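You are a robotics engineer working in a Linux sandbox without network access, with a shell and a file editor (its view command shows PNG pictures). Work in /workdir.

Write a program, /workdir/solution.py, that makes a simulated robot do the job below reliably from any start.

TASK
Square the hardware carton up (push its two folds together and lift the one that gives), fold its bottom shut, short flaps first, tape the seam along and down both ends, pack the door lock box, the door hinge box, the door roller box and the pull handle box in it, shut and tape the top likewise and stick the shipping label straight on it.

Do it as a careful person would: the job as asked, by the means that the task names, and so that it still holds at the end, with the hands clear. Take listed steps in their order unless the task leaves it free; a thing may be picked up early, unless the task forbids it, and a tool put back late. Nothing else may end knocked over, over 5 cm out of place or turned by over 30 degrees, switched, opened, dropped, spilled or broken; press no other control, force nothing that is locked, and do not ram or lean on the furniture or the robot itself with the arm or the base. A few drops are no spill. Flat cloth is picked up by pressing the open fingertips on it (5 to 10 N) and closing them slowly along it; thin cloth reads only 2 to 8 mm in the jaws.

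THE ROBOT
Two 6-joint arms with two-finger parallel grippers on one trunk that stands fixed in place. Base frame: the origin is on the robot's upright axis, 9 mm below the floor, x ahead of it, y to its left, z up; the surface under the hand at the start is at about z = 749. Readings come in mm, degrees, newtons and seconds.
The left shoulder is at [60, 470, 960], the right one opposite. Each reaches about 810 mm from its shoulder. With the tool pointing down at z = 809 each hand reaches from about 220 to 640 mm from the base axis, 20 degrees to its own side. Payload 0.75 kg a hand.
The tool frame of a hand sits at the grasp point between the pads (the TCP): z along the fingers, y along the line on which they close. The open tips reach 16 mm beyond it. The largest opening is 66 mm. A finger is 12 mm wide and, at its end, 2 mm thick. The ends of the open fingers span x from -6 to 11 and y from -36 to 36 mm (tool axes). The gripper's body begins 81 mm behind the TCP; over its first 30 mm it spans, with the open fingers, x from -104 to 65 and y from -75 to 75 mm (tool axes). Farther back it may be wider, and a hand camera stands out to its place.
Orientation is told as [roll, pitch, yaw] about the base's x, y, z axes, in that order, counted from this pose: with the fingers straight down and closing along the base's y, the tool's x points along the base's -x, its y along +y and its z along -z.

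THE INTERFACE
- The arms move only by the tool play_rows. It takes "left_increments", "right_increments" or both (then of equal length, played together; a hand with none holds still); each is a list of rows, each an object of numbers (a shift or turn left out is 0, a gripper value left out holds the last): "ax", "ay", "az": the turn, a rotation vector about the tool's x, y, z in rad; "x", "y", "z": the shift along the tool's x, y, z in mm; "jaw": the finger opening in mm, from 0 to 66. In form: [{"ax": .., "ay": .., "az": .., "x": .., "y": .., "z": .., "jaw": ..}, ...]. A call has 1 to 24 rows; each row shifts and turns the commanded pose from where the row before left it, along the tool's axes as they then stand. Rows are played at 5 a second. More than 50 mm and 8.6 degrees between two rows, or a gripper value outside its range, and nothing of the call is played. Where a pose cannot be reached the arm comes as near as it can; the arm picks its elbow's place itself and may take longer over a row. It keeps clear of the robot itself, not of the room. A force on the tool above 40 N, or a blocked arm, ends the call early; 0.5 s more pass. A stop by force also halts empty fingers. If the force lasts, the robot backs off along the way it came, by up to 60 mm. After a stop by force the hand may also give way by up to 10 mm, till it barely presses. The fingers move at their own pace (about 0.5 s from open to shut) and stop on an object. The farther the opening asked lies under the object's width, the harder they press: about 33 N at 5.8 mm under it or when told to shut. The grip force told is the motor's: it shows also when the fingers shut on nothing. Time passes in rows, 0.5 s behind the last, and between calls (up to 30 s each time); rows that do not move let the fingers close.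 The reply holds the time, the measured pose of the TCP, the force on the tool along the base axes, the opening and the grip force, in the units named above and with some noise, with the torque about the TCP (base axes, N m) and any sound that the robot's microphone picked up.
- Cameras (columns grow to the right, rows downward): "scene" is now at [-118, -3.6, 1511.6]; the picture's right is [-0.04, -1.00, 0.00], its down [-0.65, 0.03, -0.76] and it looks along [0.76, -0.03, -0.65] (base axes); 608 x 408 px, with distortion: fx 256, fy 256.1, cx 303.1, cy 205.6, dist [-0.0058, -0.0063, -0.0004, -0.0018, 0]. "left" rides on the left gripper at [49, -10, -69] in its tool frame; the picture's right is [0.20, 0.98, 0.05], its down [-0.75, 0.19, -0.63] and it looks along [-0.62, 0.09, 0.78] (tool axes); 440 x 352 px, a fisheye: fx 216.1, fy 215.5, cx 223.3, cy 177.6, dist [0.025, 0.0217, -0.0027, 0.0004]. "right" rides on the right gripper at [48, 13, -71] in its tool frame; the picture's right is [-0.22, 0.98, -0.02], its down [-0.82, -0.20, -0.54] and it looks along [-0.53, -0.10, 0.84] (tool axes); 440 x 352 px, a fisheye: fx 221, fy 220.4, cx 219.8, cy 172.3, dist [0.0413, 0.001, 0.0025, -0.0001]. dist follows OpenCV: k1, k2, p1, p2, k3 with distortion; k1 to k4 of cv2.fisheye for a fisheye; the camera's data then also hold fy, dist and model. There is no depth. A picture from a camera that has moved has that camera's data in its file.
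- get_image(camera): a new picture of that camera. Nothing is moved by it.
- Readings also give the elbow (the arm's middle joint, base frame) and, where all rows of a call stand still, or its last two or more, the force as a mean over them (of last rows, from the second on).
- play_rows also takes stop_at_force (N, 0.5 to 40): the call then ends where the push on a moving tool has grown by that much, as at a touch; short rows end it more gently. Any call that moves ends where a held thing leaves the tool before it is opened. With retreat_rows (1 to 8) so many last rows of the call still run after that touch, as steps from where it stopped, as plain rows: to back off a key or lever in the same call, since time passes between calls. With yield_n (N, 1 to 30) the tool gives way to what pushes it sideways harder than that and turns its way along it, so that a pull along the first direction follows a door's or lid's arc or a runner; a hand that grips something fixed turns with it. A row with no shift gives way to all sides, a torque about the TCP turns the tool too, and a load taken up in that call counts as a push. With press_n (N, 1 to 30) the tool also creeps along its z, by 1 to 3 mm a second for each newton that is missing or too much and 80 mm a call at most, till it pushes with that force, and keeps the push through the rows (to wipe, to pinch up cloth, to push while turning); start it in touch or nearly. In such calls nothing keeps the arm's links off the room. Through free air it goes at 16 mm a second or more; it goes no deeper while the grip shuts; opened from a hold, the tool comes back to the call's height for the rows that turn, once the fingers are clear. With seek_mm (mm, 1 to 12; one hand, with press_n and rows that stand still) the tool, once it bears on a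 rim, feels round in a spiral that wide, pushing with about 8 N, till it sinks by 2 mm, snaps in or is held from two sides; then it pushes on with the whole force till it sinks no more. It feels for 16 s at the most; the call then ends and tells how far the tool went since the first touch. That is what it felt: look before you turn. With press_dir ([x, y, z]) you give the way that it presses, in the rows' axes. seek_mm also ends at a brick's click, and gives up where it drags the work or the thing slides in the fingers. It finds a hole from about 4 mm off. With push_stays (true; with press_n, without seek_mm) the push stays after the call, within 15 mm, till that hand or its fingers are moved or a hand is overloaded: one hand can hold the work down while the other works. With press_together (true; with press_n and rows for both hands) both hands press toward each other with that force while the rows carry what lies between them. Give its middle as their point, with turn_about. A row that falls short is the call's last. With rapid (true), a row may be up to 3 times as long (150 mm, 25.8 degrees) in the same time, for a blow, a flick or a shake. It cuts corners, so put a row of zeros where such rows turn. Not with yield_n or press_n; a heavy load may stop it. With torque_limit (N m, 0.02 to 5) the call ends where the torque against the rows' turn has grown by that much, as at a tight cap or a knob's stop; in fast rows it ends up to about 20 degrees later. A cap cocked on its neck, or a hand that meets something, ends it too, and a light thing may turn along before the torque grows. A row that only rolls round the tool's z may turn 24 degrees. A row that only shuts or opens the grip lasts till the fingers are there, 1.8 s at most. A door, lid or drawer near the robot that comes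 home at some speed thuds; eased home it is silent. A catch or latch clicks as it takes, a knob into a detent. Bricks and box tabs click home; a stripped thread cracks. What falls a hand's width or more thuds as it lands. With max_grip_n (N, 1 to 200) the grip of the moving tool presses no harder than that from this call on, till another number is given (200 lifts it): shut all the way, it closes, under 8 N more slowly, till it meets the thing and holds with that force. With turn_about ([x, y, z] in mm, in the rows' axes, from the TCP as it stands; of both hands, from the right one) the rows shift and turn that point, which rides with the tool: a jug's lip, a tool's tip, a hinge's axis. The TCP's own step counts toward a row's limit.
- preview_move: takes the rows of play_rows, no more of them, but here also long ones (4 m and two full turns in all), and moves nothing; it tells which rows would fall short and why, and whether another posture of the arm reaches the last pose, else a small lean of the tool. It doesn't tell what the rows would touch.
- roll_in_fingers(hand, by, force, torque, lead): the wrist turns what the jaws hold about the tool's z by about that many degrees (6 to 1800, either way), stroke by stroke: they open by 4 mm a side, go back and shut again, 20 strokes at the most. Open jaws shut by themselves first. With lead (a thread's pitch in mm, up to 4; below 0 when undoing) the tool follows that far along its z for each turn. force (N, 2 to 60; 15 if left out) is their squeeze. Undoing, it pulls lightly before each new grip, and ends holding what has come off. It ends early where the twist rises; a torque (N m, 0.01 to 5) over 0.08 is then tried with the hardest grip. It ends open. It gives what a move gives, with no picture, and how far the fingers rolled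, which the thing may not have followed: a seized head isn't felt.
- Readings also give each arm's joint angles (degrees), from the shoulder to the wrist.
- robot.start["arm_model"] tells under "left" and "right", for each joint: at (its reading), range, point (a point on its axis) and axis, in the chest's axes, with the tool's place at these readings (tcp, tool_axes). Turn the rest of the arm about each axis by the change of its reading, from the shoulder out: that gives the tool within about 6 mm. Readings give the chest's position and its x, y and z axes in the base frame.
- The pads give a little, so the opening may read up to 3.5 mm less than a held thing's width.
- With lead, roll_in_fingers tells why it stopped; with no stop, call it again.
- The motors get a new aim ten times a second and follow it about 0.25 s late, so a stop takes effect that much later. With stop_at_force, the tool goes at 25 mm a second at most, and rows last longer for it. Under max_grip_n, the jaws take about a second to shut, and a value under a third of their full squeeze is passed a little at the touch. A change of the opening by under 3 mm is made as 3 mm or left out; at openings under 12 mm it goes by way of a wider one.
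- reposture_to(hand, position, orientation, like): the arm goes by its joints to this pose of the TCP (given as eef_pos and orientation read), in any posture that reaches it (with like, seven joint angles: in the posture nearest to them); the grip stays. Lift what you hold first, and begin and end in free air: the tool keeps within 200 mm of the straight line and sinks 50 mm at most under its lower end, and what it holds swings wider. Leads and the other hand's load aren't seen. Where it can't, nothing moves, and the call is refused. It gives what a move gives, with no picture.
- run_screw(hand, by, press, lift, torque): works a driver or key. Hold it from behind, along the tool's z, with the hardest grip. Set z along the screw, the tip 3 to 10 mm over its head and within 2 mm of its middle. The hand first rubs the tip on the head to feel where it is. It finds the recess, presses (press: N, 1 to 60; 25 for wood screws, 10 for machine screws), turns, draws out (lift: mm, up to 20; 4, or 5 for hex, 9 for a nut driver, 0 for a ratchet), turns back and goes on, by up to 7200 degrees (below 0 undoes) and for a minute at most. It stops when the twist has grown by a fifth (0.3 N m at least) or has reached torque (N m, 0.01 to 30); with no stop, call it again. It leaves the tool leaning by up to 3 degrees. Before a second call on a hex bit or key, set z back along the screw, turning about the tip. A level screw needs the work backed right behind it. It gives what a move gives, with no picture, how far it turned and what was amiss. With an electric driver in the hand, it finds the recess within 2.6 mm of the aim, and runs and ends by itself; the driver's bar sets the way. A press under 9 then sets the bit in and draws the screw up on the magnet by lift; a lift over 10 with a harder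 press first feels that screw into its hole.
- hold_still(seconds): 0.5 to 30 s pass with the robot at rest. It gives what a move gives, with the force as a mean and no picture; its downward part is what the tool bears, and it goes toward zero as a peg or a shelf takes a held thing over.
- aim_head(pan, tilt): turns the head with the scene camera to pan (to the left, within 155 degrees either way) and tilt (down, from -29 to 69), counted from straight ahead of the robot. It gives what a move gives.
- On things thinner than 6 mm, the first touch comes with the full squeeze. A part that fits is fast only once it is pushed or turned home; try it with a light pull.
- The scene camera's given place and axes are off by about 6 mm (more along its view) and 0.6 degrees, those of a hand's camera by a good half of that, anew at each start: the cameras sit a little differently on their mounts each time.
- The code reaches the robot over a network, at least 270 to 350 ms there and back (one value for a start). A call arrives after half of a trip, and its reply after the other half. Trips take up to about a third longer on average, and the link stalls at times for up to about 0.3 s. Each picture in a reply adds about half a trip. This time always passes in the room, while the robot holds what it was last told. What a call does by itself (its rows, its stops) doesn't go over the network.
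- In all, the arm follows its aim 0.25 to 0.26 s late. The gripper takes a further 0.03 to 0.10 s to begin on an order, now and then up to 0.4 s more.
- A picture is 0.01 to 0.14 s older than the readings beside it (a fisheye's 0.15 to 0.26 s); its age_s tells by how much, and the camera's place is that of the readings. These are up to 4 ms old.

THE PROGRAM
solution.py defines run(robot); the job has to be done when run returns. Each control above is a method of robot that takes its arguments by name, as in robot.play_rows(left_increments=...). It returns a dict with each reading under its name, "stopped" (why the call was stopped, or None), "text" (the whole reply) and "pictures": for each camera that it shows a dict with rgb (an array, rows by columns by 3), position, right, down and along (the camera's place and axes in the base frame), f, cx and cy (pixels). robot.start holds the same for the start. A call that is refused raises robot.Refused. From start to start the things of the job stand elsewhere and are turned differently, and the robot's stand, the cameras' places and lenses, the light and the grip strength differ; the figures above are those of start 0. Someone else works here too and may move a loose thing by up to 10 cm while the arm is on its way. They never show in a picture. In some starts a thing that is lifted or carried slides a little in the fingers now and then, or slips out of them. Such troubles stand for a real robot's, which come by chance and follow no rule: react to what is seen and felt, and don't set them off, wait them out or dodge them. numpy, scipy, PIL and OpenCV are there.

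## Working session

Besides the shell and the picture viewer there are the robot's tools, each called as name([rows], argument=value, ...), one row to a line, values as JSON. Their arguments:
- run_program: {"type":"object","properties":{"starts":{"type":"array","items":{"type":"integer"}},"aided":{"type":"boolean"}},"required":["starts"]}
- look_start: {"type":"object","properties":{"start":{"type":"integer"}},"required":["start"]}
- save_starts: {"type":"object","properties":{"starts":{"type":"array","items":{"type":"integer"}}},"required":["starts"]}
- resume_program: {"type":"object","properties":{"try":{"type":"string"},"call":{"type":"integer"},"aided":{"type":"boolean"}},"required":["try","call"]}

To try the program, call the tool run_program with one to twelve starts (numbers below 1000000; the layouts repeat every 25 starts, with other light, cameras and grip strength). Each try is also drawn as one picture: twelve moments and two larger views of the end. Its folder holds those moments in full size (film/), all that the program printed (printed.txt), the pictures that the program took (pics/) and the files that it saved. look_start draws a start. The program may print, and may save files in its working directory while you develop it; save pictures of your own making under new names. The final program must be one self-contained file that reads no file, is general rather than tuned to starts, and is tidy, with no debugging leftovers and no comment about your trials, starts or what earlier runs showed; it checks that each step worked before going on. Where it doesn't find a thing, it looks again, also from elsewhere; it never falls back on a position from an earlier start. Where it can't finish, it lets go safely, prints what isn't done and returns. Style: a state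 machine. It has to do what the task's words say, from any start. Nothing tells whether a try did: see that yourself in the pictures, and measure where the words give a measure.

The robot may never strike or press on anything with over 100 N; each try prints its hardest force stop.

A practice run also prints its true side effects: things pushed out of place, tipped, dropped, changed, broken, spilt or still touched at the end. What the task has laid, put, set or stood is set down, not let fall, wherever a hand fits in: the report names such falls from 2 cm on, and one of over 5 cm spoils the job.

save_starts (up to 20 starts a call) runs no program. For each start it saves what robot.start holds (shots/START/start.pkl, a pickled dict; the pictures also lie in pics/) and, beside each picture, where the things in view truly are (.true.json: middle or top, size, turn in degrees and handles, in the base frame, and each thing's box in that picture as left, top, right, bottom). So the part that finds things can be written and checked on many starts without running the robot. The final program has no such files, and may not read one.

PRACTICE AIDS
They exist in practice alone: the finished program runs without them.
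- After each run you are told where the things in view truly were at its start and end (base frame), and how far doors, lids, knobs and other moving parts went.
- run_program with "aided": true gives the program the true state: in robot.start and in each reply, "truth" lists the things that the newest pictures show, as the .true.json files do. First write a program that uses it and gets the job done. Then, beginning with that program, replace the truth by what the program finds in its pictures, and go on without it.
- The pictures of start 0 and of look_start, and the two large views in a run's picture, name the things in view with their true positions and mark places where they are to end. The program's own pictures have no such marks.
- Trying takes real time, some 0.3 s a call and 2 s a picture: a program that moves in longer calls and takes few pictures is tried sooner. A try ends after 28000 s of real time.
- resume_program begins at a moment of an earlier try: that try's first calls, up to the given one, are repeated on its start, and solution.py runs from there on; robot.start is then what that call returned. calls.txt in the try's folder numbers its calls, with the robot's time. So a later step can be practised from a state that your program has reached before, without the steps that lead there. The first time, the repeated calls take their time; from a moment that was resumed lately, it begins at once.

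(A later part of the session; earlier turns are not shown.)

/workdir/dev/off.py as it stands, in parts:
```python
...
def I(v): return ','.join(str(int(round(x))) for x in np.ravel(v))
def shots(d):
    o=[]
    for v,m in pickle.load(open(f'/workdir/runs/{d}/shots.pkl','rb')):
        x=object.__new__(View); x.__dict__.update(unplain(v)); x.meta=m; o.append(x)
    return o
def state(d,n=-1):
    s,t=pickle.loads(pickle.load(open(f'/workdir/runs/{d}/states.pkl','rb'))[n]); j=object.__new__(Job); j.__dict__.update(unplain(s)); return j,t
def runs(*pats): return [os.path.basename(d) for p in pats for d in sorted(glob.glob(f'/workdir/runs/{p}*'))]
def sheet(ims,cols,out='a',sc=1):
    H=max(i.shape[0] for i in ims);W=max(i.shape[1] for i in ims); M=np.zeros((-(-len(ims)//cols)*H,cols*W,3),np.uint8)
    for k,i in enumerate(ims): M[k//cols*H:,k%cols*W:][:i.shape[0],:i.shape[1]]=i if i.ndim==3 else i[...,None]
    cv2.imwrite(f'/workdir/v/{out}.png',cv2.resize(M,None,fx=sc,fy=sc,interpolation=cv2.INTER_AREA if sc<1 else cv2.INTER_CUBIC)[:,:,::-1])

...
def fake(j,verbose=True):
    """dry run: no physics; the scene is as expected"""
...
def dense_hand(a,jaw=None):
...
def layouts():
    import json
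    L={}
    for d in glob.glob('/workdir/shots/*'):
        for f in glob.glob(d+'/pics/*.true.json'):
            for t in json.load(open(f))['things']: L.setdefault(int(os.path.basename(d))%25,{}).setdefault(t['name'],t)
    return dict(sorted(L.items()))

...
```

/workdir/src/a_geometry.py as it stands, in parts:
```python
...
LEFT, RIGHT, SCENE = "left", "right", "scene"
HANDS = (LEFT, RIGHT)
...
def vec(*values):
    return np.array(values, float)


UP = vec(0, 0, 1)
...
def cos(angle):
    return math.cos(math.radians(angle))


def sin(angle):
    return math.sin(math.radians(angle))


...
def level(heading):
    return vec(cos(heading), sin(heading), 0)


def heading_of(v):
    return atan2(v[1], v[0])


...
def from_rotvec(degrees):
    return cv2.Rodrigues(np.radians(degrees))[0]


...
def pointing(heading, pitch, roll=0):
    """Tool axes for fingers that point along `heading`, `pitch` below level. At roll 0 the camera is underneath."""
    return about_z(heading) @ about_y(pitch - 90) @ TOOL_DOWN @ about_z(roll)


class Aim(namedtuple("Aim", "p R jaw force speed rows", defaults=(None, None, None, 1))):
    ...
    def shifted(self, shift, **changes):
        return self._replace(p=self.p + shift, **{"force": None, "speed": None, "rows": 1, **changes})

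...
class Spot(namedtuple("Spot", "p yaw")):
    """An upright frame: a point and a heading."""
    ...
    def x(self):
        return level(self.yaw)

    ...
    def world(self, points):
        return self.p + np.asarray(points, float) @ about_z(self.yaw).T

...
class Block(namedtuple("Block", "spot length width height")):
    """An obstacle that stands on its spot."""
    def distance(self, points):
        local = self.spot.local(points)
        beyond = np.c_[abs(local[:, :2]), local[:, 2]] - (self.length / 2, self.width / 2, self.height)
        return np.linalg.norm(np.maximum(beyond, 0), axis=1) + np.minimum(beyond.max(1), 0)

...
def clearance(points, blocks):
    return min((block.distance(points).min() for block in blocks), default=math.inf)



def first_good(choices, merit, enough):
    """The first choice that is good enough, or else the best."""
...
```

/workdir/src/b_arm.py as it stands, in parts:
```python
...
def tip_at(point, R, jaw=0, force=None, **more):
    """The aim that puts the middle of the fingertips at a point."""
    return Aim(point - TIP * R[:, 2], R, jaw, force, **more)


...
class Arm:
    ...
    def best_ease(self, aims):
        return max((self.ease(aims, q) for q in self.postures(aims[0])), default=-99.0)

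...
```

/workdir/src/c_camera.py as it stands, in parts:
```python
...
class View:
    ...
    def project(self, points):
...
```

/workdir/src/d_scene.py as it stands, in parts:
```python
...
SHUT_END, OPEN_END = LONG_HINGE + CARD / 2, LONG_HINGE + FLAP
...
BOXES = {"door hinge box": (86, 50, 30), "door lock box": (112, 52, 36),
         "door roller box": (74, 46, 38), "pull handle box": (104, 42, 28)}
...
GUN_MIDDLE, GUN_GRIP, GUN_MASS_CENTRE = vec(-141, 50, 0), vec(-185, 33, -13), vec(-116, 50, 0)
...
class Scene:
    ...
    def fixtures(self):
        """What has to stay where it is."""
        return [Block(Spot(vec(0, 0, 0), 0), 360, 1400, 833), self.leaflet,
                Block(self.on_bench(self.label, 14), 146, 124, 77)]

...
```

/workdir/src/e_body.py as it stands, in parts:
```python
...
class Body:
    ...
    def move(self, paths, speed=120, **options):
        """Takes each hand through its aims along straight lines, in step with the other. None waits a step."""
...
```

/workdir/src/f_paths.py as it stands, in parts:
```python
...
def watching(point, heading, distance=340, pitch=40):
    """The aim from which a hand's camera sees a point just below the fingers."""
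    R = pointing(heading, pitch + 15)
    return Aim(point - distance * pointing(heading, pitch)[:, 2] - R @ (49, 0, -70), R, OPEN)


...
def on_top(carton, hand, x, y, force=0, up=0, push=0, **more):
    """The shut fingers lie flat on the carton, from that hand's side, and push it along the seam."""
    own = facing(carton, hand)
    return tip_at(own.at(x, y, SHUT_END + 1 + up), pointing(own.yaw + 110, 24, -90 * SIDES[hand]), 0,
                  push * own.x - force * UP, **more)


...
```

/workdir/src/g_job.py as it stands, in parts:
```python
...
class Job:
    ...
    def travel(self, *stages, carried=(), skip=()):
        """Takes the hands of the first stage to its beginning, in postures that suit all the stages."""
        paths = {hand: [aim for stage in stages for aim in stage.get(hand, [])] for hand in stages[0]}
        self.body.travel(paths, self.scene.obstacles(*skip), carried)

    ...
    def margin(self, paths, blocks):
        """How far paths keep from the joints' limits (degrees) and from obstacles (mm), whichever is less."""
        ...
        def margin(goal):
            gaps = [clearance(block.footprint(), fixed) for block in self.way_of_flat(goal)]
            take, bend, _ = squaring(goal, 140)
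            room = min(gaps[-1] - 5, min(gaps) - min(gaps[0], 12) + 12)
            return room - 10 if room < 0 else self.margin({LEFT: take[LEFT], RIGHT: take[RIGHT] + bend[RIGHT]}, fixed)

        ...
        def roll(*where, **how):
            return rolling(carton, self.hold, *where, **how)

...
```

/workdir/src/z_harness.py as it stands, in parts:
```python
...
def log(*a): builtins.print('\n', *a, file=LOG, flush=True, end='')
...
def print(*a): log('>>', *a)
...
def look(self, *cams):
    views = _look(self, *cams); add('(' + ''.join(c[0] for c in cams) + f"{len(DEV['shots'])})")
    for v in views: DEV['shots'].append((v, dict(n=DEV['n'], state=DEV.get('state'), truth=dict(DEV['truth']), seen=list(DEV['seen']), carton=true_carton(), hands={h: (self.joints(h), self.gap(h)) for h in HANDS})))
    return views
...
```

resume_program(try="089_start5", call=267, aided=true)

```text
start 5: the program ran to its end; ended at 664 s after 36 calls; force stops 0; side effects: none; picture: runs/090_start5/film.png
truly, at the start (base frame, mm): door lock box middle [633.0, 101.0, 768.0], turned -165.0 degrees; hardware carton inside top [397.0, 149.0, 828.0], turned -115.0 degrees; door hinge box middle [649.0, 233.0, 765.0], turned -65.0 degrees; door roller box middle [395.0, 355.0, 769.0], turned 97.0 degrees; pull handle box middle [326.0, 415.0, 764.0], turned 83.0 degrees; shipping label middle [549.0, -227.0, 825.0], turned -107.0 degrees; hardware carton back wall middle [373.0, -6.0, 761.0], turned to 178.0 degrees (shut 90.0, open 0.0); hardware carton back top flap middle [454.0, -43.0, 761.0], turned to 0.0 degrees (shut 90.0, open 0.0); hardware carton back bottom flap middle [293.0, 32.0, 761.0], turned to 0.0 degrees (shut 90.0, open 0.0);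 hardware carton left bottom flap middle [373.0, 193.0, 758.0], turned to 0.0 degrees (shut 90.0, open 0.0); hardware carton front bottom flap middle [357.0, 168.0, 752.0], turned to 0.0 degrees (shut 90.0, open 0.0); hardware carton left wall middle [450.0, 157.0, 758.0], turned to 2.0 degrees (shut 90.0, open 0.0); hardware carton front top flap middle [517.0, 92.0, 752.0], turned to 0.0 degrees (shut 90.0, open 0.0); hardware carton left top flap middle [527.0, 121.0, 758.0], turned to 0.0 degrees (shut 90.0, open 0.0); label feeder middle [574.0, -235.0, 787.0], turned -107.0 degrees; red tape gun middle [476.0, -419.0, 779.0], turned -27.0 degrees
truly, at the end (base frame, mm): hardware carton middle [347.0, -63.0, 802.0], turned 142.0 degrees; shipping label middle [549.0, -227.0, 825.0], turned -107.0 degrees; hardware carton right top flap middle [340.0, 40.0, 849.0], turned to 90.0 degrees (shut 90.0, open 0.0); hardware carton right wall middle [310.0, 63.0, 802.0], turned to 90.0 degrees (shut 90.0, open 0.0); hardware carton left top flap middle [449.0, -44.0, 849.0], turned to 90.0 degrees (shut 90.0, open 0.0); label feeder middle [574.0, -235.0, 787.0], turned -107.0 degrees; hardware carton left wall middle [479.0, -68.0, 802.0], turned to 90.0 degrees (shut 90.0, open 0.0); hardware carton front top flap middle [371.0, -33.0, 853.0], turned to 90.3 degrees (shut 90.0, open 0.0); hardware carton back top flap middle [418.0, 28.0, 853.0], turned to 90.3 degrees (shut 90.0, open 0.0); hardware carton back wall middle [442.0, 58.0, 802.0], turned to 90.0 degrees (shut 90.0, open 0.0); red tape gun middle [485.0, -428.0, 779.0], turned -29.0 degrees; leaflet middle [807.0, -36.0, 883.0], turned -90.0 degrees
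truly, parts that move: hardware carton back wall turns from 90 (shut) to 0 (open) degrees: 178 at the start, 90 to 178 on the way, 90 at the end; hardware carton back top flap turns from 90 (shut) to 0 (open) degrees: 0 at the start, -27.8 to 90.3 on the way, 90.3 at the end; hardware carton back bottom flap turns from 90 (shut) to 0 (open) degrees: 0 at the start, 0 to 90.1 on the way, 90 at the end; hardware carton left bottom flap turns from 90 (shut) to 0 (open) degrees: 0 at the start, 0 to 89.7 on the way, 89.7 at the end; hardware carton front bottom flap turns from 90 (shut) to 0 (open) degrees: 0 at the start, 0 to 90.1 on the way, 90 at the end; hardware carton left wall turns from 90 (shut) to 0 (open) degrees: 2 at the start, 2 to 90 on the way, 90 at the end; hardware carton front top flap turns from 90 (shut) to 0 (open) degrees: 0 at the start, -29.5 to 90.3 on the way, 90.3 at the end; hardware carton left top flap turns from 90 (shut) to 0 (open) degrees: 0 at the start, 0 to 90 on the way, 90 at the end
```

```bash
cd /workdir && ./lg 090 '#277' 160;  python3 - <<'E'
exec(open('dev/off.py').read())
V=shots('090_start5')
def crop(v,p,r):
    u,w=v.project(p).astype(int); return cv2.resize(v.rgb[max(0,w-r):w+r,max(0,u-r):u+r],(330,330),interpolation=cv2.INTER_CUBIC)
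c=vec(394,-2,820); print([(v.camera,v.meta['n']) for v in V])
sheet([crop(V[i],c,62) for i in (3,4,5,6)]+[crop(V[-3],c,62),crop(V[-2],c,110),crop(V[-1],c,110),crop(V[-3],vec(549,-227,825),40)],4)
E
```

```text
--- 090_start5
 #277 |r 277,109,1033 e3,-1,4 f-1,-14,-2 g21.6 <<heard: rip, rip, rip, rip>> G150,30,127 a48 R-71,4,66
 #278 |r 233,139,1020 e-5,0,-3 f0,-16,-5 g21.6 <<heard: rip>> G149,32,127 a48 R-115,-1,57
 #279 |l 429,42,857 f-9,7,17 |r 229,148,1014 e7,-4,0 f0,-20,-5 g21.6 G150,35,127 a48 R-108,0,63
 #280 |r 207,162,991 e0,-1,3 g21.6 G150,33,126 a49 R-126,0,46
 #281 |r 212,157,986 e1,-3,-1 g22.1 <<heard: rip>> G147,44,126 a48 R-121,-1,40
 #282 |r 209,161,949 e4,-3,3 g22.4 <<heard: rip>> G148,48,124 a49 R-121,-3,7
 #283 |r 243,133,969 e0,-2,-5 f-2,19,-5 g22.6 <<heard: snap>> G149,48,122 a49 R-123,-5,-3 (s3)
 #285 |r 243,137,975 e4,-1,-9 f1,17,-6 g22.6 G149,50,122 a49 R-159,-3,-10 (s4)
 #287 |r 305,90,1065 e3,1,-5 f4,16,-2 g21.8 G147,43,130 a47 R-168,8,77 (s5)
 #289 |r 346,58,1117 e2,1,-4 g21.8 G146,42,132 a47 R-147,12,138 (s6)
 #291 |l 435,54,914 G147,41,130 a47 R-146,10,140
 == put_gun_back @291 t=639
 #292 |r 507,-457,985 e1,-3,0 g21.6 G141,33,141 a44 z837
 #293 |r 504,-458,950 e1,-4,-1 g21.6 G142,33,140 a44 z803
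 #294 |r 504,-457,915 e2,-3,3 g21.8 G143,34,138 a45 z771
 #295 |r 432,-420,765 e-1,-3,-1 g22.1 G190,33,1 a90 z779
 #296 |r 434,-418,874 (sr7)
 == check_tape @298 t=655
 #299 |l 251,144,934 |r 478,-192,935 C 394,-3,802 y142 w90 bt=90 ft=90 rt=90 (slr9)
 == stick_label @302 t=660
 == end t=660 cpu=1

[('scene', 271), ('left', 271), ('right', 271), ('scene', 284), ('scene', 286), ('scene', 288), ('scene', 290), ('scene', 298), ('right', 298), ('scene', 302), ('left', 302), ('right', 302)]
```

View /workdir/v/a.png

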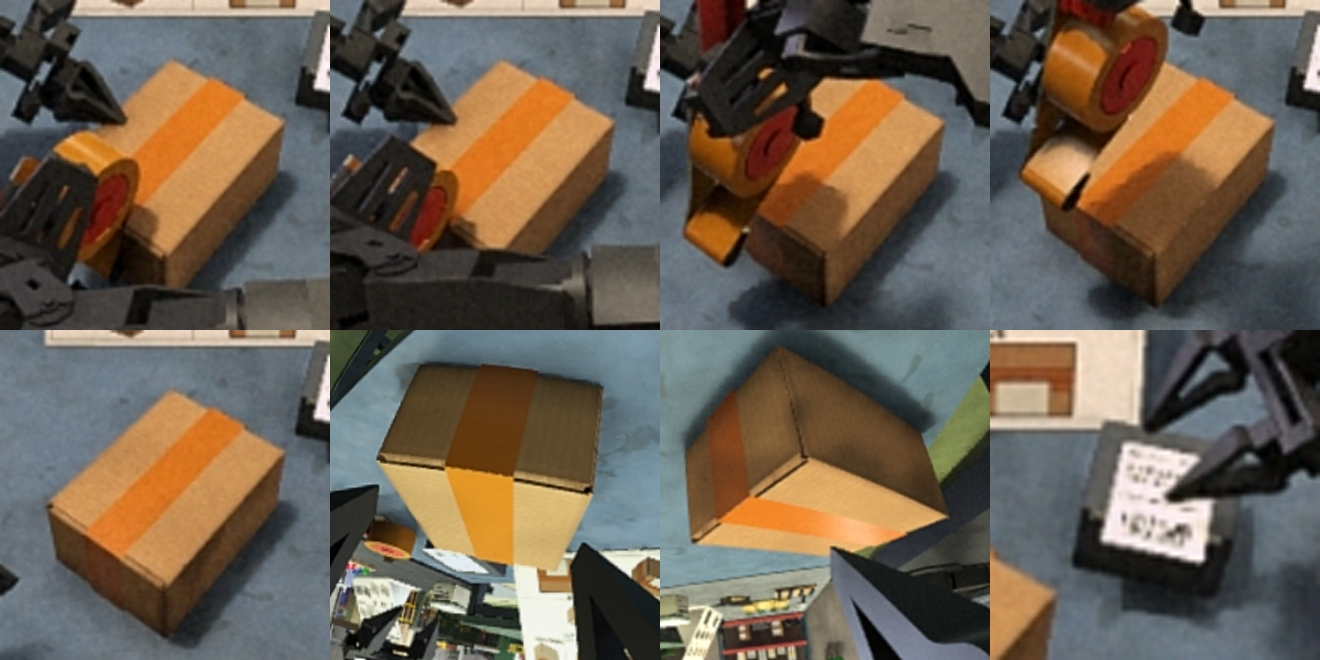

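```bash
cd /workdir && ./ed g <<'E'
rest = [roll(edge - 4, 0, 0, 44, 4)
=>
rest = [roll(edge - 14, 0, 0, 43, 4)
====
        for aim in cut:
            body.move({RIGHT: [aim]}, 70)
            body.look(SCENE)
=>
        body.move({RIGHT: cut}, 70)
E
cat > dev/x.py <<'E'
def extra(job):
    body,scene=job.body,job.scene; c=scene.carton; L=scene.label
    R=pointing(L.yaw,20,90)
    def at(x,z,jaw,**k): return tip_at(L.at(x,0,z),R,jaw,**k)
    take=[at(-110,40,30),at(-80,2,30),at(-42,-2,30,speed=40),at(-42,-2,30,rows=2)]
    job.travel({RIGHT:take,LEFT:[watching(L.at(-40,0,20),L.yaw-65,270,22)]})
    body.move({RIGHT:take}); body.look(SCENE,*HANDS)
    body.move({RIGHT:[at(-42,-2,0,rows=5)]}); body.look(*HANDS)
    body.move({RIGHT:[at(-50,20,0)]},30); body.look(*HANDS)
    body.move({RIGHT:[at(-70,50,0)]},30); body.look(*HANDS)
    body.move({RIGHT:[at(-90,110,0)]},30); body.look(SCENE,*HANDS)
E
./mk resume=090_start5:302 extra=truth,x away
python3 - <<'E'
exec(open('dev/off.py').read()); exec(open('dev/x.py').read())
j=fake(state('090_start5',302)[0]); extra(j)
E
```

```text
stick_label  |r n31 m30(q5) d5 c61 |l n9 m28(q1) d11 c107
stick_label  |r n11 m29(q1) d2 c-11
stick_label  |r n5 m29(q1) d0 c-6
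stick_label  |r n4 m29(q1) d1 c-6
stick_label  |r n6 m33(q1) d1 c16
stick_label  |r n11 m31(q5) d1 c48
```

resume_program(try="090_start5", call=302, aided=true)

```text
start 5: the program ran to its end; ended at 689 s after 20 calls; force stops 0; side effects: hp label is still touched; picture: runs/091_start5/film.png
truly, at the start (base frame, mm): door lock box middle [633.0, 101.0, 768.0], turned -165.0 degrees; hardware carton inside top [397.0, 149.0, 828.0], turned -115.0 degrees; door hinge box middle [649.0, 233.0, 765.0], turned -65.0 degrees; door roller box middle [395.0, 355.0, 769.0], turned 97.0 degrees; pull handle box middle [326.0, 415.0, 764.0], turned 83.0 degrees; shipping label middle [549.0, -227.0, 825.0], turned -107.0 degrees; hardware carton back wall middle [373.0, -6.0, 761.0], turned to 178.0 degrees (shut 90.0, open 0.0); hardware carton back top flap middle [454.0, -43.0, 761.0], turned to 0.0 degrees (shut 90.0, open 0.0); hardware carton back bottom flap middle [293.0, 32.0, 761.0], turned to 0.0 degrees (shut 90.0, open 0.0); hardware carton left bottom flap middle [373.0, 193.0, 758.0], turned to 0.0 degrees (shut 90.0, open 0.0); hardware carton front bottom flap middle [357.0, 168.0, 752.0], turned to 0.0 degrees (shut 90.0, open 0.0); hardware carton left wall middle [450.0, 157.0, 758.0], turned to 2.0 degrees (shut 90.0, open 0.0); hardware carton front top flap middle [517.0, 92.0, 752.0], turned to 0.0 degrees (shut 90.0, open 0.0); hardware carton left top flap middle [527.0, 121.0, 758.0], turned to 0.0 degrees (shut 90.0, open 0.0); label feeder middle [574.0, -235.0, 787.0], turned -107.0 degrees; red tape gun middle [476.0, -419.0, 779.0], turned -27.0 degrees
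truly, at the end (base frame, mm): hardware carton middle [347.0, -63.0, 802.0], turned 142.0 degrees; shipping label middle [493.0, -214.0, 908.0], turned -106.0 degrees; hardware carton left top flap middle [449.0, -44.0, 849.0], turned to 90.0 degrees (shut 90.0, open 0.0); hardware carton back top flap middle [418.0, 28.0, 853.0], turned to 90.3 degrees (shut 90.0, open 0.0); hardware carton left wall middle [479.0, -68.0, 802.0], turned to 90.0 degrees (shut 90.0, open 0.0); hardware carton front top flap middle [371.0, -33.0, 853.0], turned to 90.3 degrees (shut 90.0, open 0.0); hardware carton back wall middle [442.0, 58.0, 802.0], turned to 90.0 degrees (shut 90.0, open 0.0); label feeder middle [574.0, -235.0, 787.0], turned -107.0 degrees; red tape gun middle [485.0, -428.0, 779.0], turned -29.0 degrees; leaflet middle [807.0, -36.0, 883.0], turned -90.0 degrees
truly, parts that move: hardware carton back wall turns from 90 (shut) to 0 (open) degrees: 178 at the start, 90 to 178 on the way, 90 at the end; hardware carton back top flap turns from 90 (shut) to 0 (open) degrees: 0 at the start, 0 to 90.3 on the way, 90.3 at the end; hardware carton back bottom flap turns from 90 (shut) to 0 (open) degrees: 0 at the start, 0 to 0 on the way, 0 at the end; hardware carton left bottom flap turns from 90 (shut) to 0 (open) degrees: 0 at the start, 0 to 0 on the way, 0 at the end; hardware carton front bottom flap turns from 90 (shut) to 0 (open) degrees: 0 at the start, 0 to 0 on the way, 0 at the end; hardware carton left wall turns from 90 (shut) to 0 (open) degrees: 2 at the start, 2 to 90 on the way, 90 at the end; hardware carton front top flap turns from 90 (shut) to 0 (open) degrees: 0 at the start, 0 to 90.3 on the way, 90.3 at the end; hardware carton left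 top flap turns from 90 (shut) to 0 (open) degrees: 0 at the start, 0 to 90 on the way, 90 at the end
```

```bash
cd /workdir && cat runs/091_start5/log.txt | cut -c1-200; ./sv 091 1,2,5,7,10,11 3 1
```

```text
 #303 |l 489,-63,936 f-10,9,2 |r 436,-258,916 e0,-1,-3  C 394,-3,802 y142 w90 bt=90 ft=90 lt=90 rt=90
 #304 |l 489,-63,936 f-9,9,1 |r 445,-195,864
 #305 |r 510,-215,822  (slr0)
 #309 |r 511,-215,828 e2,0,5 f-10,-7,10  [shipping 549,-228,829 y-107 t0]  (lr3)
 #312 |r 502,-215,842 e1,-2,-3  [shipping 539,-227,836 y-107 t11]  (lr5)
 #315 |r 482,-208,872 e0,-1,-3  [shipping 515,-219,851 y-107 t31]  (lr7)
 #318 |r 462,-203,931 e0,-2,-4  [shipping 494,-213,908 y-107 t35]  (slr9)
 == end t=685 cpu=1
```

View /workdir/v/a.png

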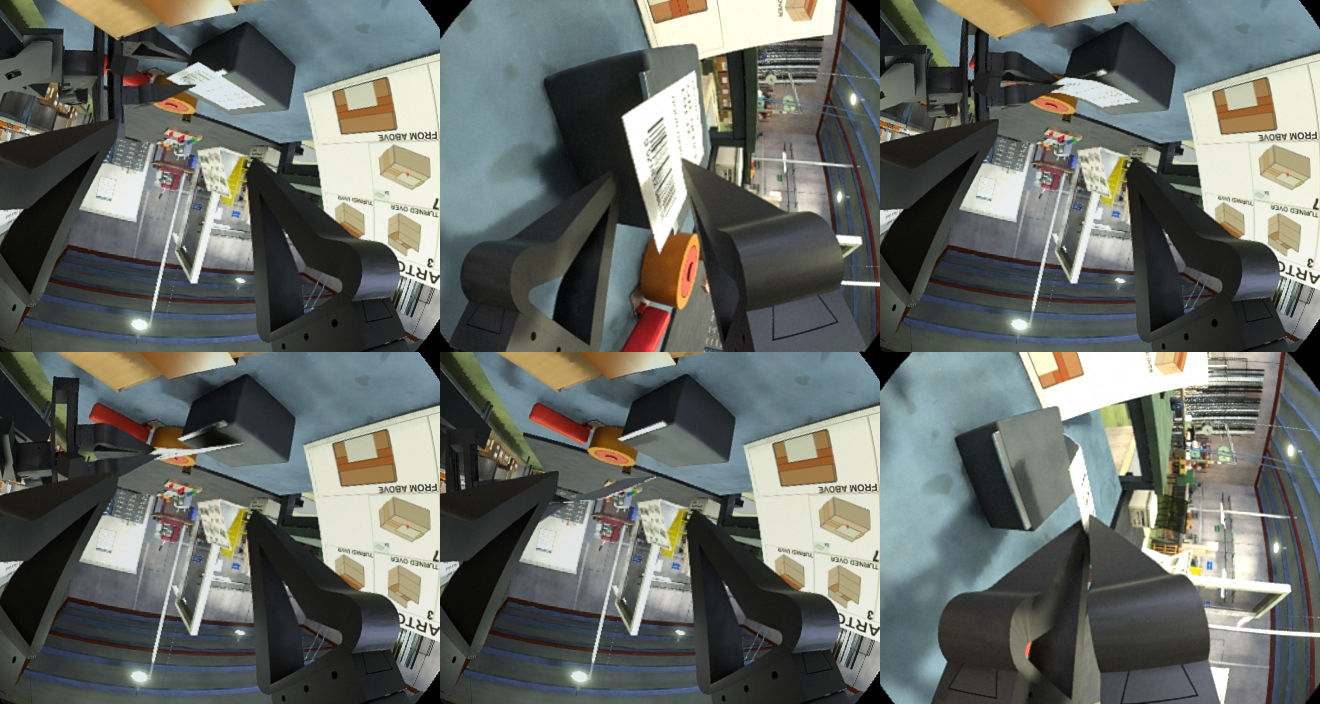

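```bash
cd /workdir && cat >> src/f_paths.py <<'E'


def at_label(label, along, up=0, jaw=0, pitch=21, **more):
    """One finger is over the label and one under it, their tips `along` its length from the near end."""
    return tip_at(label.at(along - LABEL_LENGTH / 2, 0, up), pointing(label.yaw, pitch, 90), jaw, **more)


def peeling(label, angle, **more):
    """The pinched label stands at `angle` on its far end."""
    free = LABEL_LENGTH - LABEL_PINCH
    return at_label(label, LABEL_LENGTH - free * cos(angle), free * sin(angle), **more)
E
./ed d <<'E'
LABEL_LENGTH, LABEL_WIDTH = 114.0, 76.0
=>
LABEL_LENGTH, LABEL_WIDTH, LABEL_PINCH = 114.0, 76.0, 12.0
E
cat > dev/x.py <<'E'
def extra(job):
    body,scene=job.body,job.scene; c=scene.carton; L=scene.label
    take=[at_label(L,-50,40,26,14),at_label(L,-20,0,26,14),at_label(L,LABEL_PINCH,0,26,14,speed=40),at_label(L,LABEL_PINCH,0,26,14,rows=2),at_label(L,LABEL_PINCH,0,0,14,rows=4)]
    job.travel({RIGHT:take,LEFT:[on_top(c,LEFT,-25,-30,up=70)]})
    body.move({RIGHT:take})
    body.move({RIGHT:[peeling(L,a,pitch=14) for a in (15,30)]+[peeling(L,30,pitch=14).shifted(50*UP)]},40); body.look(SCENE,RIGHT)
    G=Spot(c.at(0,30,SHUT_END+1),c.yaw)
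    lay=[peeling(G,28,pitch=14).shifted(40*UP),peeling(G,28,pitch=14),peeling(G,15,pitch=16),peeling(G,2)]
    job.travel({RIGHT:lay},carried=[vec(x,y,110) for x in (-38,38) for y in (-30,30)])
    body.look(SCENE,*HANDS)
    body.move({RIGHT:lay[:2]},30);body.move({RIGHT:lay[2:]},30); body.look(SCENE,*HANDS)
    body.move({LEFT:[on_top(c,LEFT,-25,-20,up=10),on_top(c,LEFT,-25,-20,8,rows=4)]},60); body.look(SCENE,*HANDS)
    body.move({RIGHT:[at_label(G,LABEL_PINCH,9,14,rows=4)]}); body.look(*HANDS)
    body.move({RIGHT:[at_label(G,-10,9,14)]},20); body.look(*HANDS)
    body.move({RIGHT:[at_label(G,-40,12,14)]},20); body.look(*HANDS)
    body.move({RIGHT:[at_label(G,-70,40,14)]},30); body.look(SCENE,*HANDS)
E
./mk resume=090_start5:302 extra=truth,x away
python3 - <<'E'
exec(open('dev/off.py').read()); exec(open('dev/x.py').read())
j=fake(state('090_start5',302)[0]); extra(j)
E
```

```text
stick_label  |r n31 m34(q1) d5 c57 |l n16 m31(q1) d7 c120
stick_label  |r n14 m26(q1) d2 c-4
stick_label  |r n15 m26(q1) d1 c-4Traceback (most recent call last):
  File "<stdin>", line 2, in <module>
  File "<string>", line 9, in extra
  File "/workdir/src/g_job.py", line 43, in travel
    self.body.travel(paths, self.scene.obstacles(*skip), carried)
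    ~~~~~~~~~~~~~~~~^^^^^^^^^^^^^^^^^^^^^^^^^^^^^^^^^^^^^^^^^^^^^
  File "/workdir/src/e_body.py", line 145, in travel
    self.swing({hand: self.route(hand, aims, blocks, carried) for hand, aims in paths.items()},
                      ~~~~~~~~~~^^^^^^^^^^^^^^^^^^^^^^^^^^^^^
  File "/workdir/src/e_body.py", line 115, in route
    raise Setback(f"the {hand} hand cannot work at {np.round(aims[0].p)}")
Setback: the right hand cannot work at [374.  52. 947.]
```

```bash
cd /workdir && ./ed f <<'E'
def at_label(label, along, up=0, jaw=0, pitch=21, **more):
...
jaw, **more)
=>
def at_label(label, along, up=0, jaw=0, tilt=20, back=0, **more):
    """One finger is over the label and one under it, their tips `along` its length from the near end."""
    R = from_rotvec(tilt * label.y) @ pointing(label.yaw + DELTA, 0, 90)
    return tip_at(label.at(along - LABEL_LENGTH / 2, 0, up) - back * level(label.yaw + DELTA), R, jaw, **more)
E
python3 - <<'E'
exec(open('dev/off.py').read())
j=state('090_start5',302)[0]; A=j.body.arms
for DELTA in (25,35,45,55):
    o=[]
    for yaw in (-26,-32,-40):
      for x in (350,395):
        c=Spot(vec(x,-5,795),yaw); G=Spot(c.at(0,-30,SHUT_END+1),c.yaw)
        lay=[peeling(G,30).shifted(40*UP),peeling(G,30),peeling(G,4,tilt=28),at_label(G,12,10,14,28,50)]
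        H=dense_hand(lay[2]); 
        o+=[f"{A[RIGHT].best_ease(lay):.0f}/{Block(Spot(c.p-SHUT_END*UP,yaw),217,157,2*SHUT_END).distance(H).min():.0f}/{clearance(dense_hand(lay[3]),j.scene.fixtures()[:1]):.0f}"]
    print(DELTA,o)
    o=[]
    for k,L in layouts().items():
        t=L['shipping label']; l=Spot(vec(*t['centre']),t['yaw']+90)
        P=[at_label(l,12,30,26,back=60),at_label(l,12,0,26,back=35),at_label(l,12,0,26),peeling(l,30)]
        fe=Block(Spot(l.at(26,0,-74),l.yaw),118,120,74)
        o+=[f"{A[RIGHT].best_ease(P):.0f}/{min(clearance(dense_hand(p),j.scene.fixtures()[:1]) for p in P):.0f}"]
    print(' '.join(o),fe.distance(dense_hand(P[2])).min().round(),(dense_hand(P[2])[:,2].min()-l.p[2]+74).round())
E
```

```text
25 ['30/5/-4', '29/5/-4', '26/5/-4', '26/5/-4', '19/5/-4', '19/5/-4']
14/39 20/37 24/80 28/100 35/128 35/60 30/114 33/147 26/67 12/-34 22/52 31/164 22/69 28/107 33/105 28/129 7/17 31/51 32/102 32/69 12.0 31.0
35 ['34/4/-9', '33/4/-6', '30/4/-9', '30/4/-8', '25/4/-9', '25/4/-8']
17/46 16/38 27/91 28/106 32/158 30/61 33/126 31/165 28/63 4/-34 32/87 28/200 31/99 34/123 32/123 27/138 9/19 29/61 30/124 33/63 12.0 27.0
45 ['36/1/-15', '35/1/-10', '33/1/-15', '32/1/-10', '29/1/-15', '28/1/-12']
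23/68 16/39 31/110 27/119 28/195 28/67 30/146 27/191 28/61 -1/-32 30/126 23/242 30/135 31/148 29/150 26/156 15/26 30/77 27/154 29/61 11.0 22.0
55 ['37/-2/-22', '36/-2/-9', '35/-2/-22', '34/-2/-13', '31/-2/-22', '30/-2/-17']
31/103 20/51 28/140 25/142 23/238 29/79 26/175 23/224 28/63 -1/-22 25/153 18/276 26/174 26/181 26/185 23/182 23/55 28/101 23/192 27/63 11.0 17.0
```

```bash
cd /workdir && python3 - <<'E'
s=open('src/f_paths.py').read()
i=s.index('def at_label(')
s=s[:i]+'''class LabelGrip(namedtuple("LabelGrip", "slant tilt roll")):
    """One finger is over the label's near end and one under it. They point `slant` off its length, and `tilt` down."""

    def at(self, label, angle=0, jaw=0, back=0, up=0, **more):
        """The label stands at `angle` on its far end."""
        free, heading = LABEL_LENGTH - LABEL_PINCH, label.yaw + self.slant
        point = label.at(LABEL_LENGTH / 2 - free * cos(angle), 0, free * sin(angle) + up) - back * level(heading)
        return tip_at(point, from_rotvec(self.tilt * label.y) @ pointing(heading, 0, self.roll), jaw, **more)

    def taking(self, label):
        return [self.at(label, 0, 26, 40, 50), self.at(label, 0, 26, 32), self.at(label, 0, 26, speed=40),
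                self.at(label, 0, 26, rows=2), self.at(label, rows=4), self.at(label, 15, speed=40),
                self.at(label, 30, speed=40), self.at(label, 30, up=60)]

    def laying(self, place):
        return [self.at(place, 35, up=50), *(self.at(place, angle, speed=35) for angle in (35, 18, 4))]

    def leaving(self, place):
        return [self.at(place, 4, 12, up=6, rows=4), self.at(place, 4, 12, 32, 6, speed=20), self.at(place, 4, 12, 40, 50)]
'''
open('src/f_paths.py','w').write(s)
E
python3 - <<'E'
exec(open('dev/off.py').read())
j=state('090_start5',302)[0]; A=j.body.arms
for k,L in layouts().items():
    t=L['shipping label']; l=Spot(vec(*t['centre']),t['yaw']+90); b=l.p[2]-74; G=Spot(Spot(vec(385,-5,b+52),-32).at(0,-30,SHUT_END+1),-32)
    B=[j.scene.fixtures()[0],Block(Spot(vec(0,0,0),0),4000,4000,b)]
    m=lambda g:j.margin({RIGHT:g.taking(l)},B); m2=lambda g:j.margin({RIGHT:g.laying(G)+g.leaving(G)},B)
    g=first_good([LabelGrip(s,t,r) for t in (22,30,38,46) for s in (35,50,20,65) for r in (90,-90)],lambda g:min(m(g),m2(g)),6)
    print(k,tuple(g),round(m(g)),round(m2(g)),end=' | ')
E
cat > dev/x.py <<'E'
def extra(job):
    body,scene=job.body,job.scene; c=scene.carton; L=scene.label; g=LabelGrip(35,22,90)
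    job.travel({RIGHT:g.taking(L),LEFT:[on_top(c,LEFT,-35,-30,up=70)]})
    body.move({RIGHT:g.taking(L)}); body.look(SCENE,RIGHT)
    G=Spot(c.at(0,-30,SHUT_END+1),c.yaw); lay=g.laying(G)
    job.travel({RIGHT:lay},carried=[vec(x,y,110) for x in (-70,70) for y in (-30,30)])
    body.look(SCENE,*HANDS)
    body.move({RIGHT:lay[:2]},30);body.move({RIGHT:lay[2:]},30); body.look(SCENE,*HANDS)
    def press(x,y,f=0,up=0,**k): return tip_at(G.at(x,y,up),pointing(G.yaw-50,45,-90),0,-f*UP,**k)
    body.move({LEFT:[press(35,0,up=40),press(35,0,up=10),press(35,0,6,rows=4)]},60); body.look(SCENE,*HANDS)
    for a in g.leaving(G): body.move({RIGHT:[a]}); body.look(*HANDS)
    body.look(SCENE)
E
./mk resume=090_start5:302 extra=truth,x away
python3 - <<'E'
exec(open('dev/off.py').read()); exec(open('dev/x.py').read())
j=fake(state('090_start5',302)[0],0); extra(j); print(j.worst)
E
```

```text
0 (20, 30, 90) 14 13 | 1 (20, 30, 90) 25 10 | 2 (35, 38, 90) 22 9 | 3 (20, 30, 90) 20 9 | 4 (20, 30, 90) 29 12 | 5 (20, 30, 90) 26 14 | 6 (20, 30, 90) 15 13 | 7 (20, 30, 90) 12 14 | 8 (20, 30, 90) 29 9 | 9 (65, 38, 90) 3 2 | 10 (20, 38, 90) 23 11 | 11 (20, 30, 90) 28 8 | 12 (20, 38, 90) 23 15 | 13 (20, 30, 90) 17 13 | 14 (20, 30, 90) 8 10 | 15 (35, 46, -90) 7 23 | 16 (35, 46, 90) 19 18 | 17 (35, 38, 90) 9 6 | 18 (20, 38, 90) 7 10 | 19 (20, 30, 90) 36 8 | {'stick_label': [24, 10, -5]}
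```

resume_program(try="090_start5", call=302, aided=true)

```text
start 5: the program ran to its end; ended at 704 s after 30 calls; force stops 0; side effects: hp label is still touched; picture: runs/092_start5/film.png
truly, at the start (base frame, mm): door lock box middle [633.0, 101.0, 768.0], turned -165.0 degrees; hardware carton inside top [397.0, 149.0, 828.0], turned -115.0 degrees; door hinge box middle [649.0, 233.0, 765.0], turned -65.0 degrees; door roller box middle [395.0, 355.0, 769.0], turned 97.0 degrees; pull handle box middle [326.0, 415.0, 764.0], turned 83.0 degrees; shipping label middle [549.0, -227.0, 825.0], turned -107.0 degrees; hardware carton back wall middle [373.0, -6.0, 761.0], turned to 178.0 degrees (shut 90.0, open 0.0); hardware carton back top flap middle [454.0, -43.0, 761.0], turned to 0.0 degrees (shut 90.0, open 0.0); hardware carton back bottom flap middle [293.0, 32.0, 761.0], turned to 0.0 degrees (shut 90.0, open 0.0); hardware carton left bottom flap middle [373.0, 193.0, 758.0], turned to 0.0 degrees (shut 90.0, open 0.0); hardware carton front bottom flap middle [357.0, 168.0, 752.0], turned to 0.0 degrees (shut 90.0, open 0.0); hardware carton left wall middle [450.0, 157.0, 758.0], turned to 2.0 degrees (shut 90.0, open 0.0); hardware carton front top flap middle [517.0, 92.0, 752.0], turned to 0.0 degrees (shut 90.0, open 0.0); hardware carton left top flap middle [527.0, 121.0, 758.0], turned to 0.0 degrees (shut 90.0, open 0.0); label feeder middle [574.0, -235.0, 787.0], turned -107.0 degrees; red tape gun middle [476.0, -419.0, 779.0], turned -27.0 degrees
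truly, at the end (base frame, mm): hardware carton middle [347.0, -63.0, 802.0], turned 142.0 degrees; shipping label middle [373.0, -30.0, 856.0], turned -133.0 degrees; hardware carton front top flap middle [371.0, -33.0, 853.0], turned to 90.3 degrees (shut 90.0, open 0.0); hardware carton back top flap middle [418.0, 28.0, 853.0], turned to 90.3 degrees (shut 90.0, open 0.0); hardware carton right top flap middle [340.0, 40.0, 849.0], turned to 90.0 degrees (shut 90.0, open 0.0); hardware carton back wall middle [442.0, 58.0, 802.0], turned to 90.0 degrees (shut 90.0, open 0.0); hardware carton right wall middle [310.0, 63.0, 802.0], turned to 90.0 degrees (shut 90.0, open 0.0); label feeder middle [574.0, -235.0, 787.0], turned -107.0 degrees; leaflet middle [807.0, -36.0, 883.0], turned -90.0 degrees; red tape gun middle [485.0, -428.0, 779.0], turned -29.0 degrees
truly, parts that move: hardware carton back wall turns from 90 (shut) to 0 (open) degrees: 178 at the start, 90 to 178 on the way, 90 at the end; hardware carton back top flap turns from 90 (shut) to 0 (open) degrees: 0 at the start, 0 to 90.3 on the way, 90.3 at the end; hardware carton back bottom flap turns from 90 (shut) to 0 (open) degrees: 0 at the start, 0 to 0 on the way, 0 at the end; hardware carton left bottom flap turns from 90 (shut) to 0 (open) degrees: 0 at the start, 0 to 0 on the way, 0 at the end; hardware carton front bottom flap turns from 90 (shut) to 0 (open) degrees: 0 at the start, 0 to 0 on the way, 0 at the end; hardware carton left wall turns from 90 (shut) to 0 (open) degrees: 2 at the start, 2 to 90 on the way, 90 at the end; hardware carton front top flap turns from 90 (shut) to 0 (open) degrees: 0 at the start, 0 to 90.3 on the way, 90.3 at the end; hardware carton left top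 flap turns from 90 (shut) to 0 (open) degrees: 0 at the start, 0 to 90 on the way, 90 at the end
```

```bash
cd /workdir && cat runs/092_start5/log.txt | cut -c1-200; ./sv 092 5,6,7,10,12,14,16,15,17 3 1
```

```text
 #303 |l 440,2,926 f-11,6,2 |r 471,-228,944  C 394,-2,802 y142 w90 bt=90 ft=90 lt=90 rt=90  G-262,-59,99 a-42 z851
 #304 |l 440,2,926 |r 469,-227,873  G-268,58,69 a-36 z854
 #305 |r 520,-219,913 e1,-1,-3  [shipping 555,-234,889 y-110 t33]
 #306 |r 520,-218,933  [shipping 554,-232,908 y-110 t34]  (sr0)
 #309 |r 355,-8,963  [shipping 378,-32,934 y-131 t44]  [shipping 381,-35,938 y-132 t34]  (slr2)
 #313 |r 355,-9,913  C 394,-3,802 y142 w90 bt=90 ft=90 rt=90  [shipping 380,-35,887 y-132 t37]
 #314 |r 343,0,864 e2,-2,2 f-2,-12,7  [shipping 374,-31,863 y-133 t2]  (slr5)
 #318 |l 400,-47,857 e-3,0,2 f-2,2,12  (slr8)
 #322 |r 344,0,870 e4,-1,1  (lr11)
 #325 |r 310,2,866 e2,-2,-3  [shipping 373,-30,856 y-133 t1]  (lr13)
 #328 |r 301,2,908 e1,-2,-5  (lr15)  (s17)
 == end t=699 cpu=1
```

View /workdir/v/a.png

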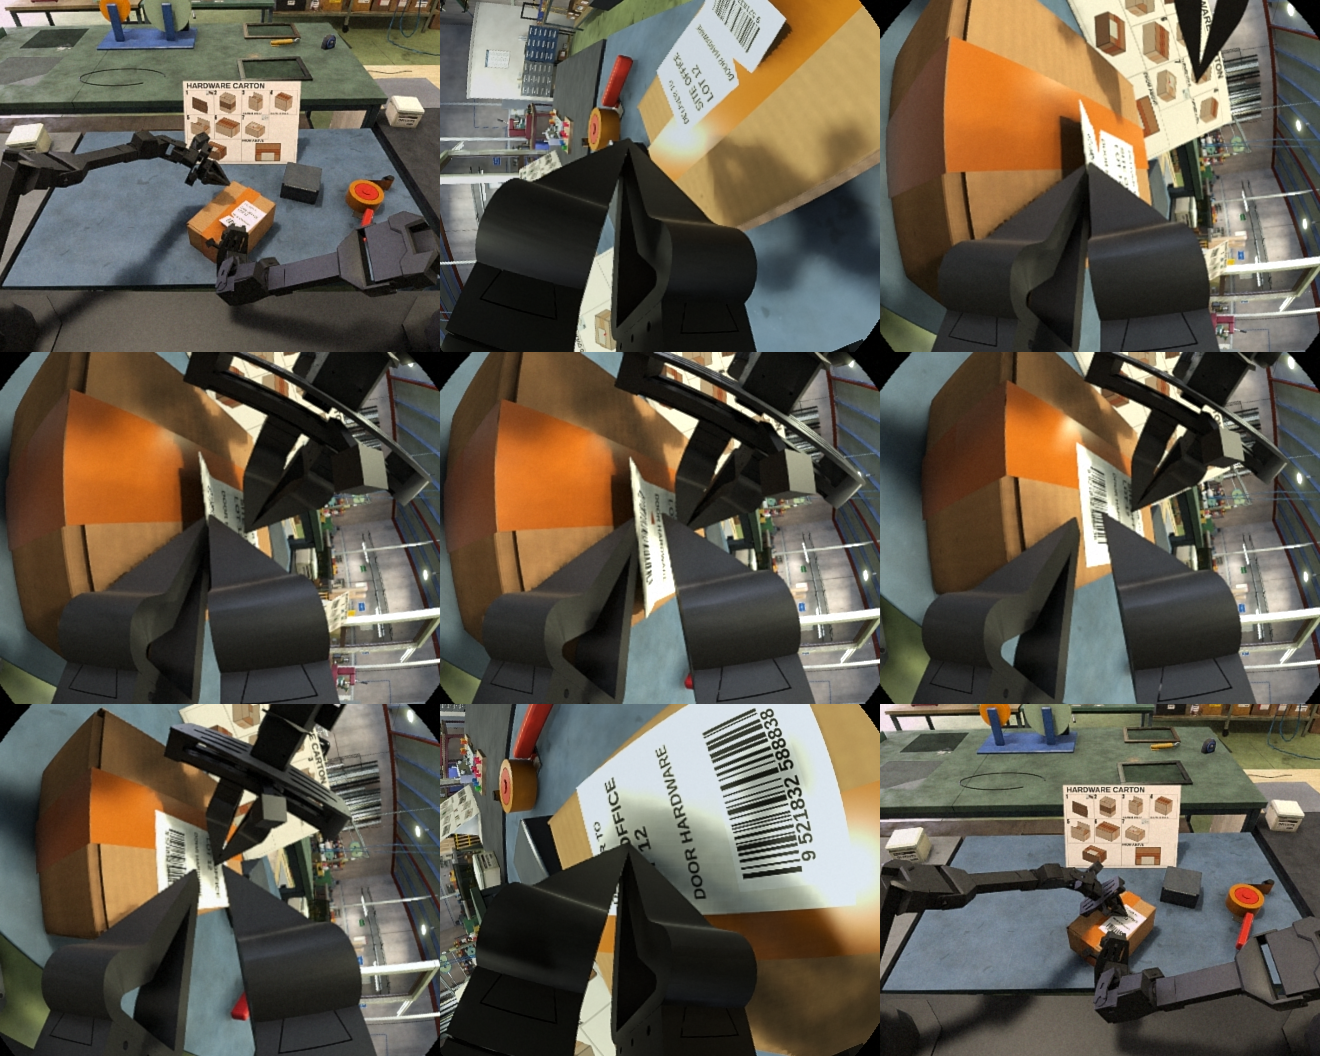

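```bash
cd /workdir && cat > dev/col.py <<'E'
exec(open('/workdir/dev/off.py').read())
def sample(v,P):
    uv=v.project(P); ok=(uv[:,0]>30)&(uv[:,0]<v.rgb.shape[1]-30)&(uv[:,1]>10)&(uv[:,1]<(400 if v.camera==SCENE else 150))&(((P-v.p)@v.R)[:,2]>50)
    u=np.round(uv[ok]).astype(int); return v.rgb[u[:,1],u[:,0]].astype(float)
for r in runs('056','057'):
    V=shots(r); T=V[-1].meta['truth']; b=T['door lock box']['foot_top_z'][0]; pts={}
    for k in BOXES:
        t=T[k]; s=Spot(vec(*t['centre']),t['yaw']); l,w,h=t['size']; pts[k.split()[1]]=s.world([(a*l*.44,c*w,h/2) for a in(-1,1) for c in(-.3,0,.3)])
    c,R,_=V[-1].meta['carton']; pts['cart']=Spot(c,heading_of(R[:,0])).world([(x,y,4) for x in(-120,0,120) for y in(-90,0,90)])
    t=T['red tape gun']; g=Spot(Spot(vec(*t['centre']),t['yaw']).world(-GUN_MIDDLE),t['yaw']); pts['gun']=g.world([(x,33,0) for x in(-270,-230,-190)]); pts['roll']=g.world([(-105+48*cos(a),57+48*sin(a),24) for a in range(0,360,60)])
    t=T['shipping label']; pts['white']=Spot(vec(*t['centre']),t['yaw']+90).world([(0,y,0) for y in(-20,0,20)]+[(-52,y,0) for y in (-20,20)])
    pts['bench']=np.array([(x,y,b) for x in range(330,700,40) for y in range(-500,500,50)],float)
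    print(r[4:],len(V))
    for cam in (SCENE,LEFT,RIGHT):
        o=''
        for k,P in pts.items():
            S=np.vstack([sample(v,P) for v in V if v.camera==cam])
            if len(S)<3: o+=f' {k[:3]}:-'; continue
            L=np.log(S+4); o+=f" {k[:4]}:{I([100*np.median(L[:,0]-L[:,1]),100*np.median(L[:,2]-L[:,1])])}"+(f",{np.median(S.max(1)):.0f}" if k in('bench','white') else '')
        print(' ',cam[0],o)
E
python3 dev/col.py
```

```text
Traceback (most recent call last):
  File "/workdir/dev/col.py", line 9, in <module>
    c,R,_=V[-1].meta['carton']; pts['cart']=Spot(c,heading_of(R[:,0])).world([(x,y,4) for x in(-120,0,120) for y in(-90,0,90)])
    ^^^^^
TypeError: cannot unpack non-iterable NoneType object
```

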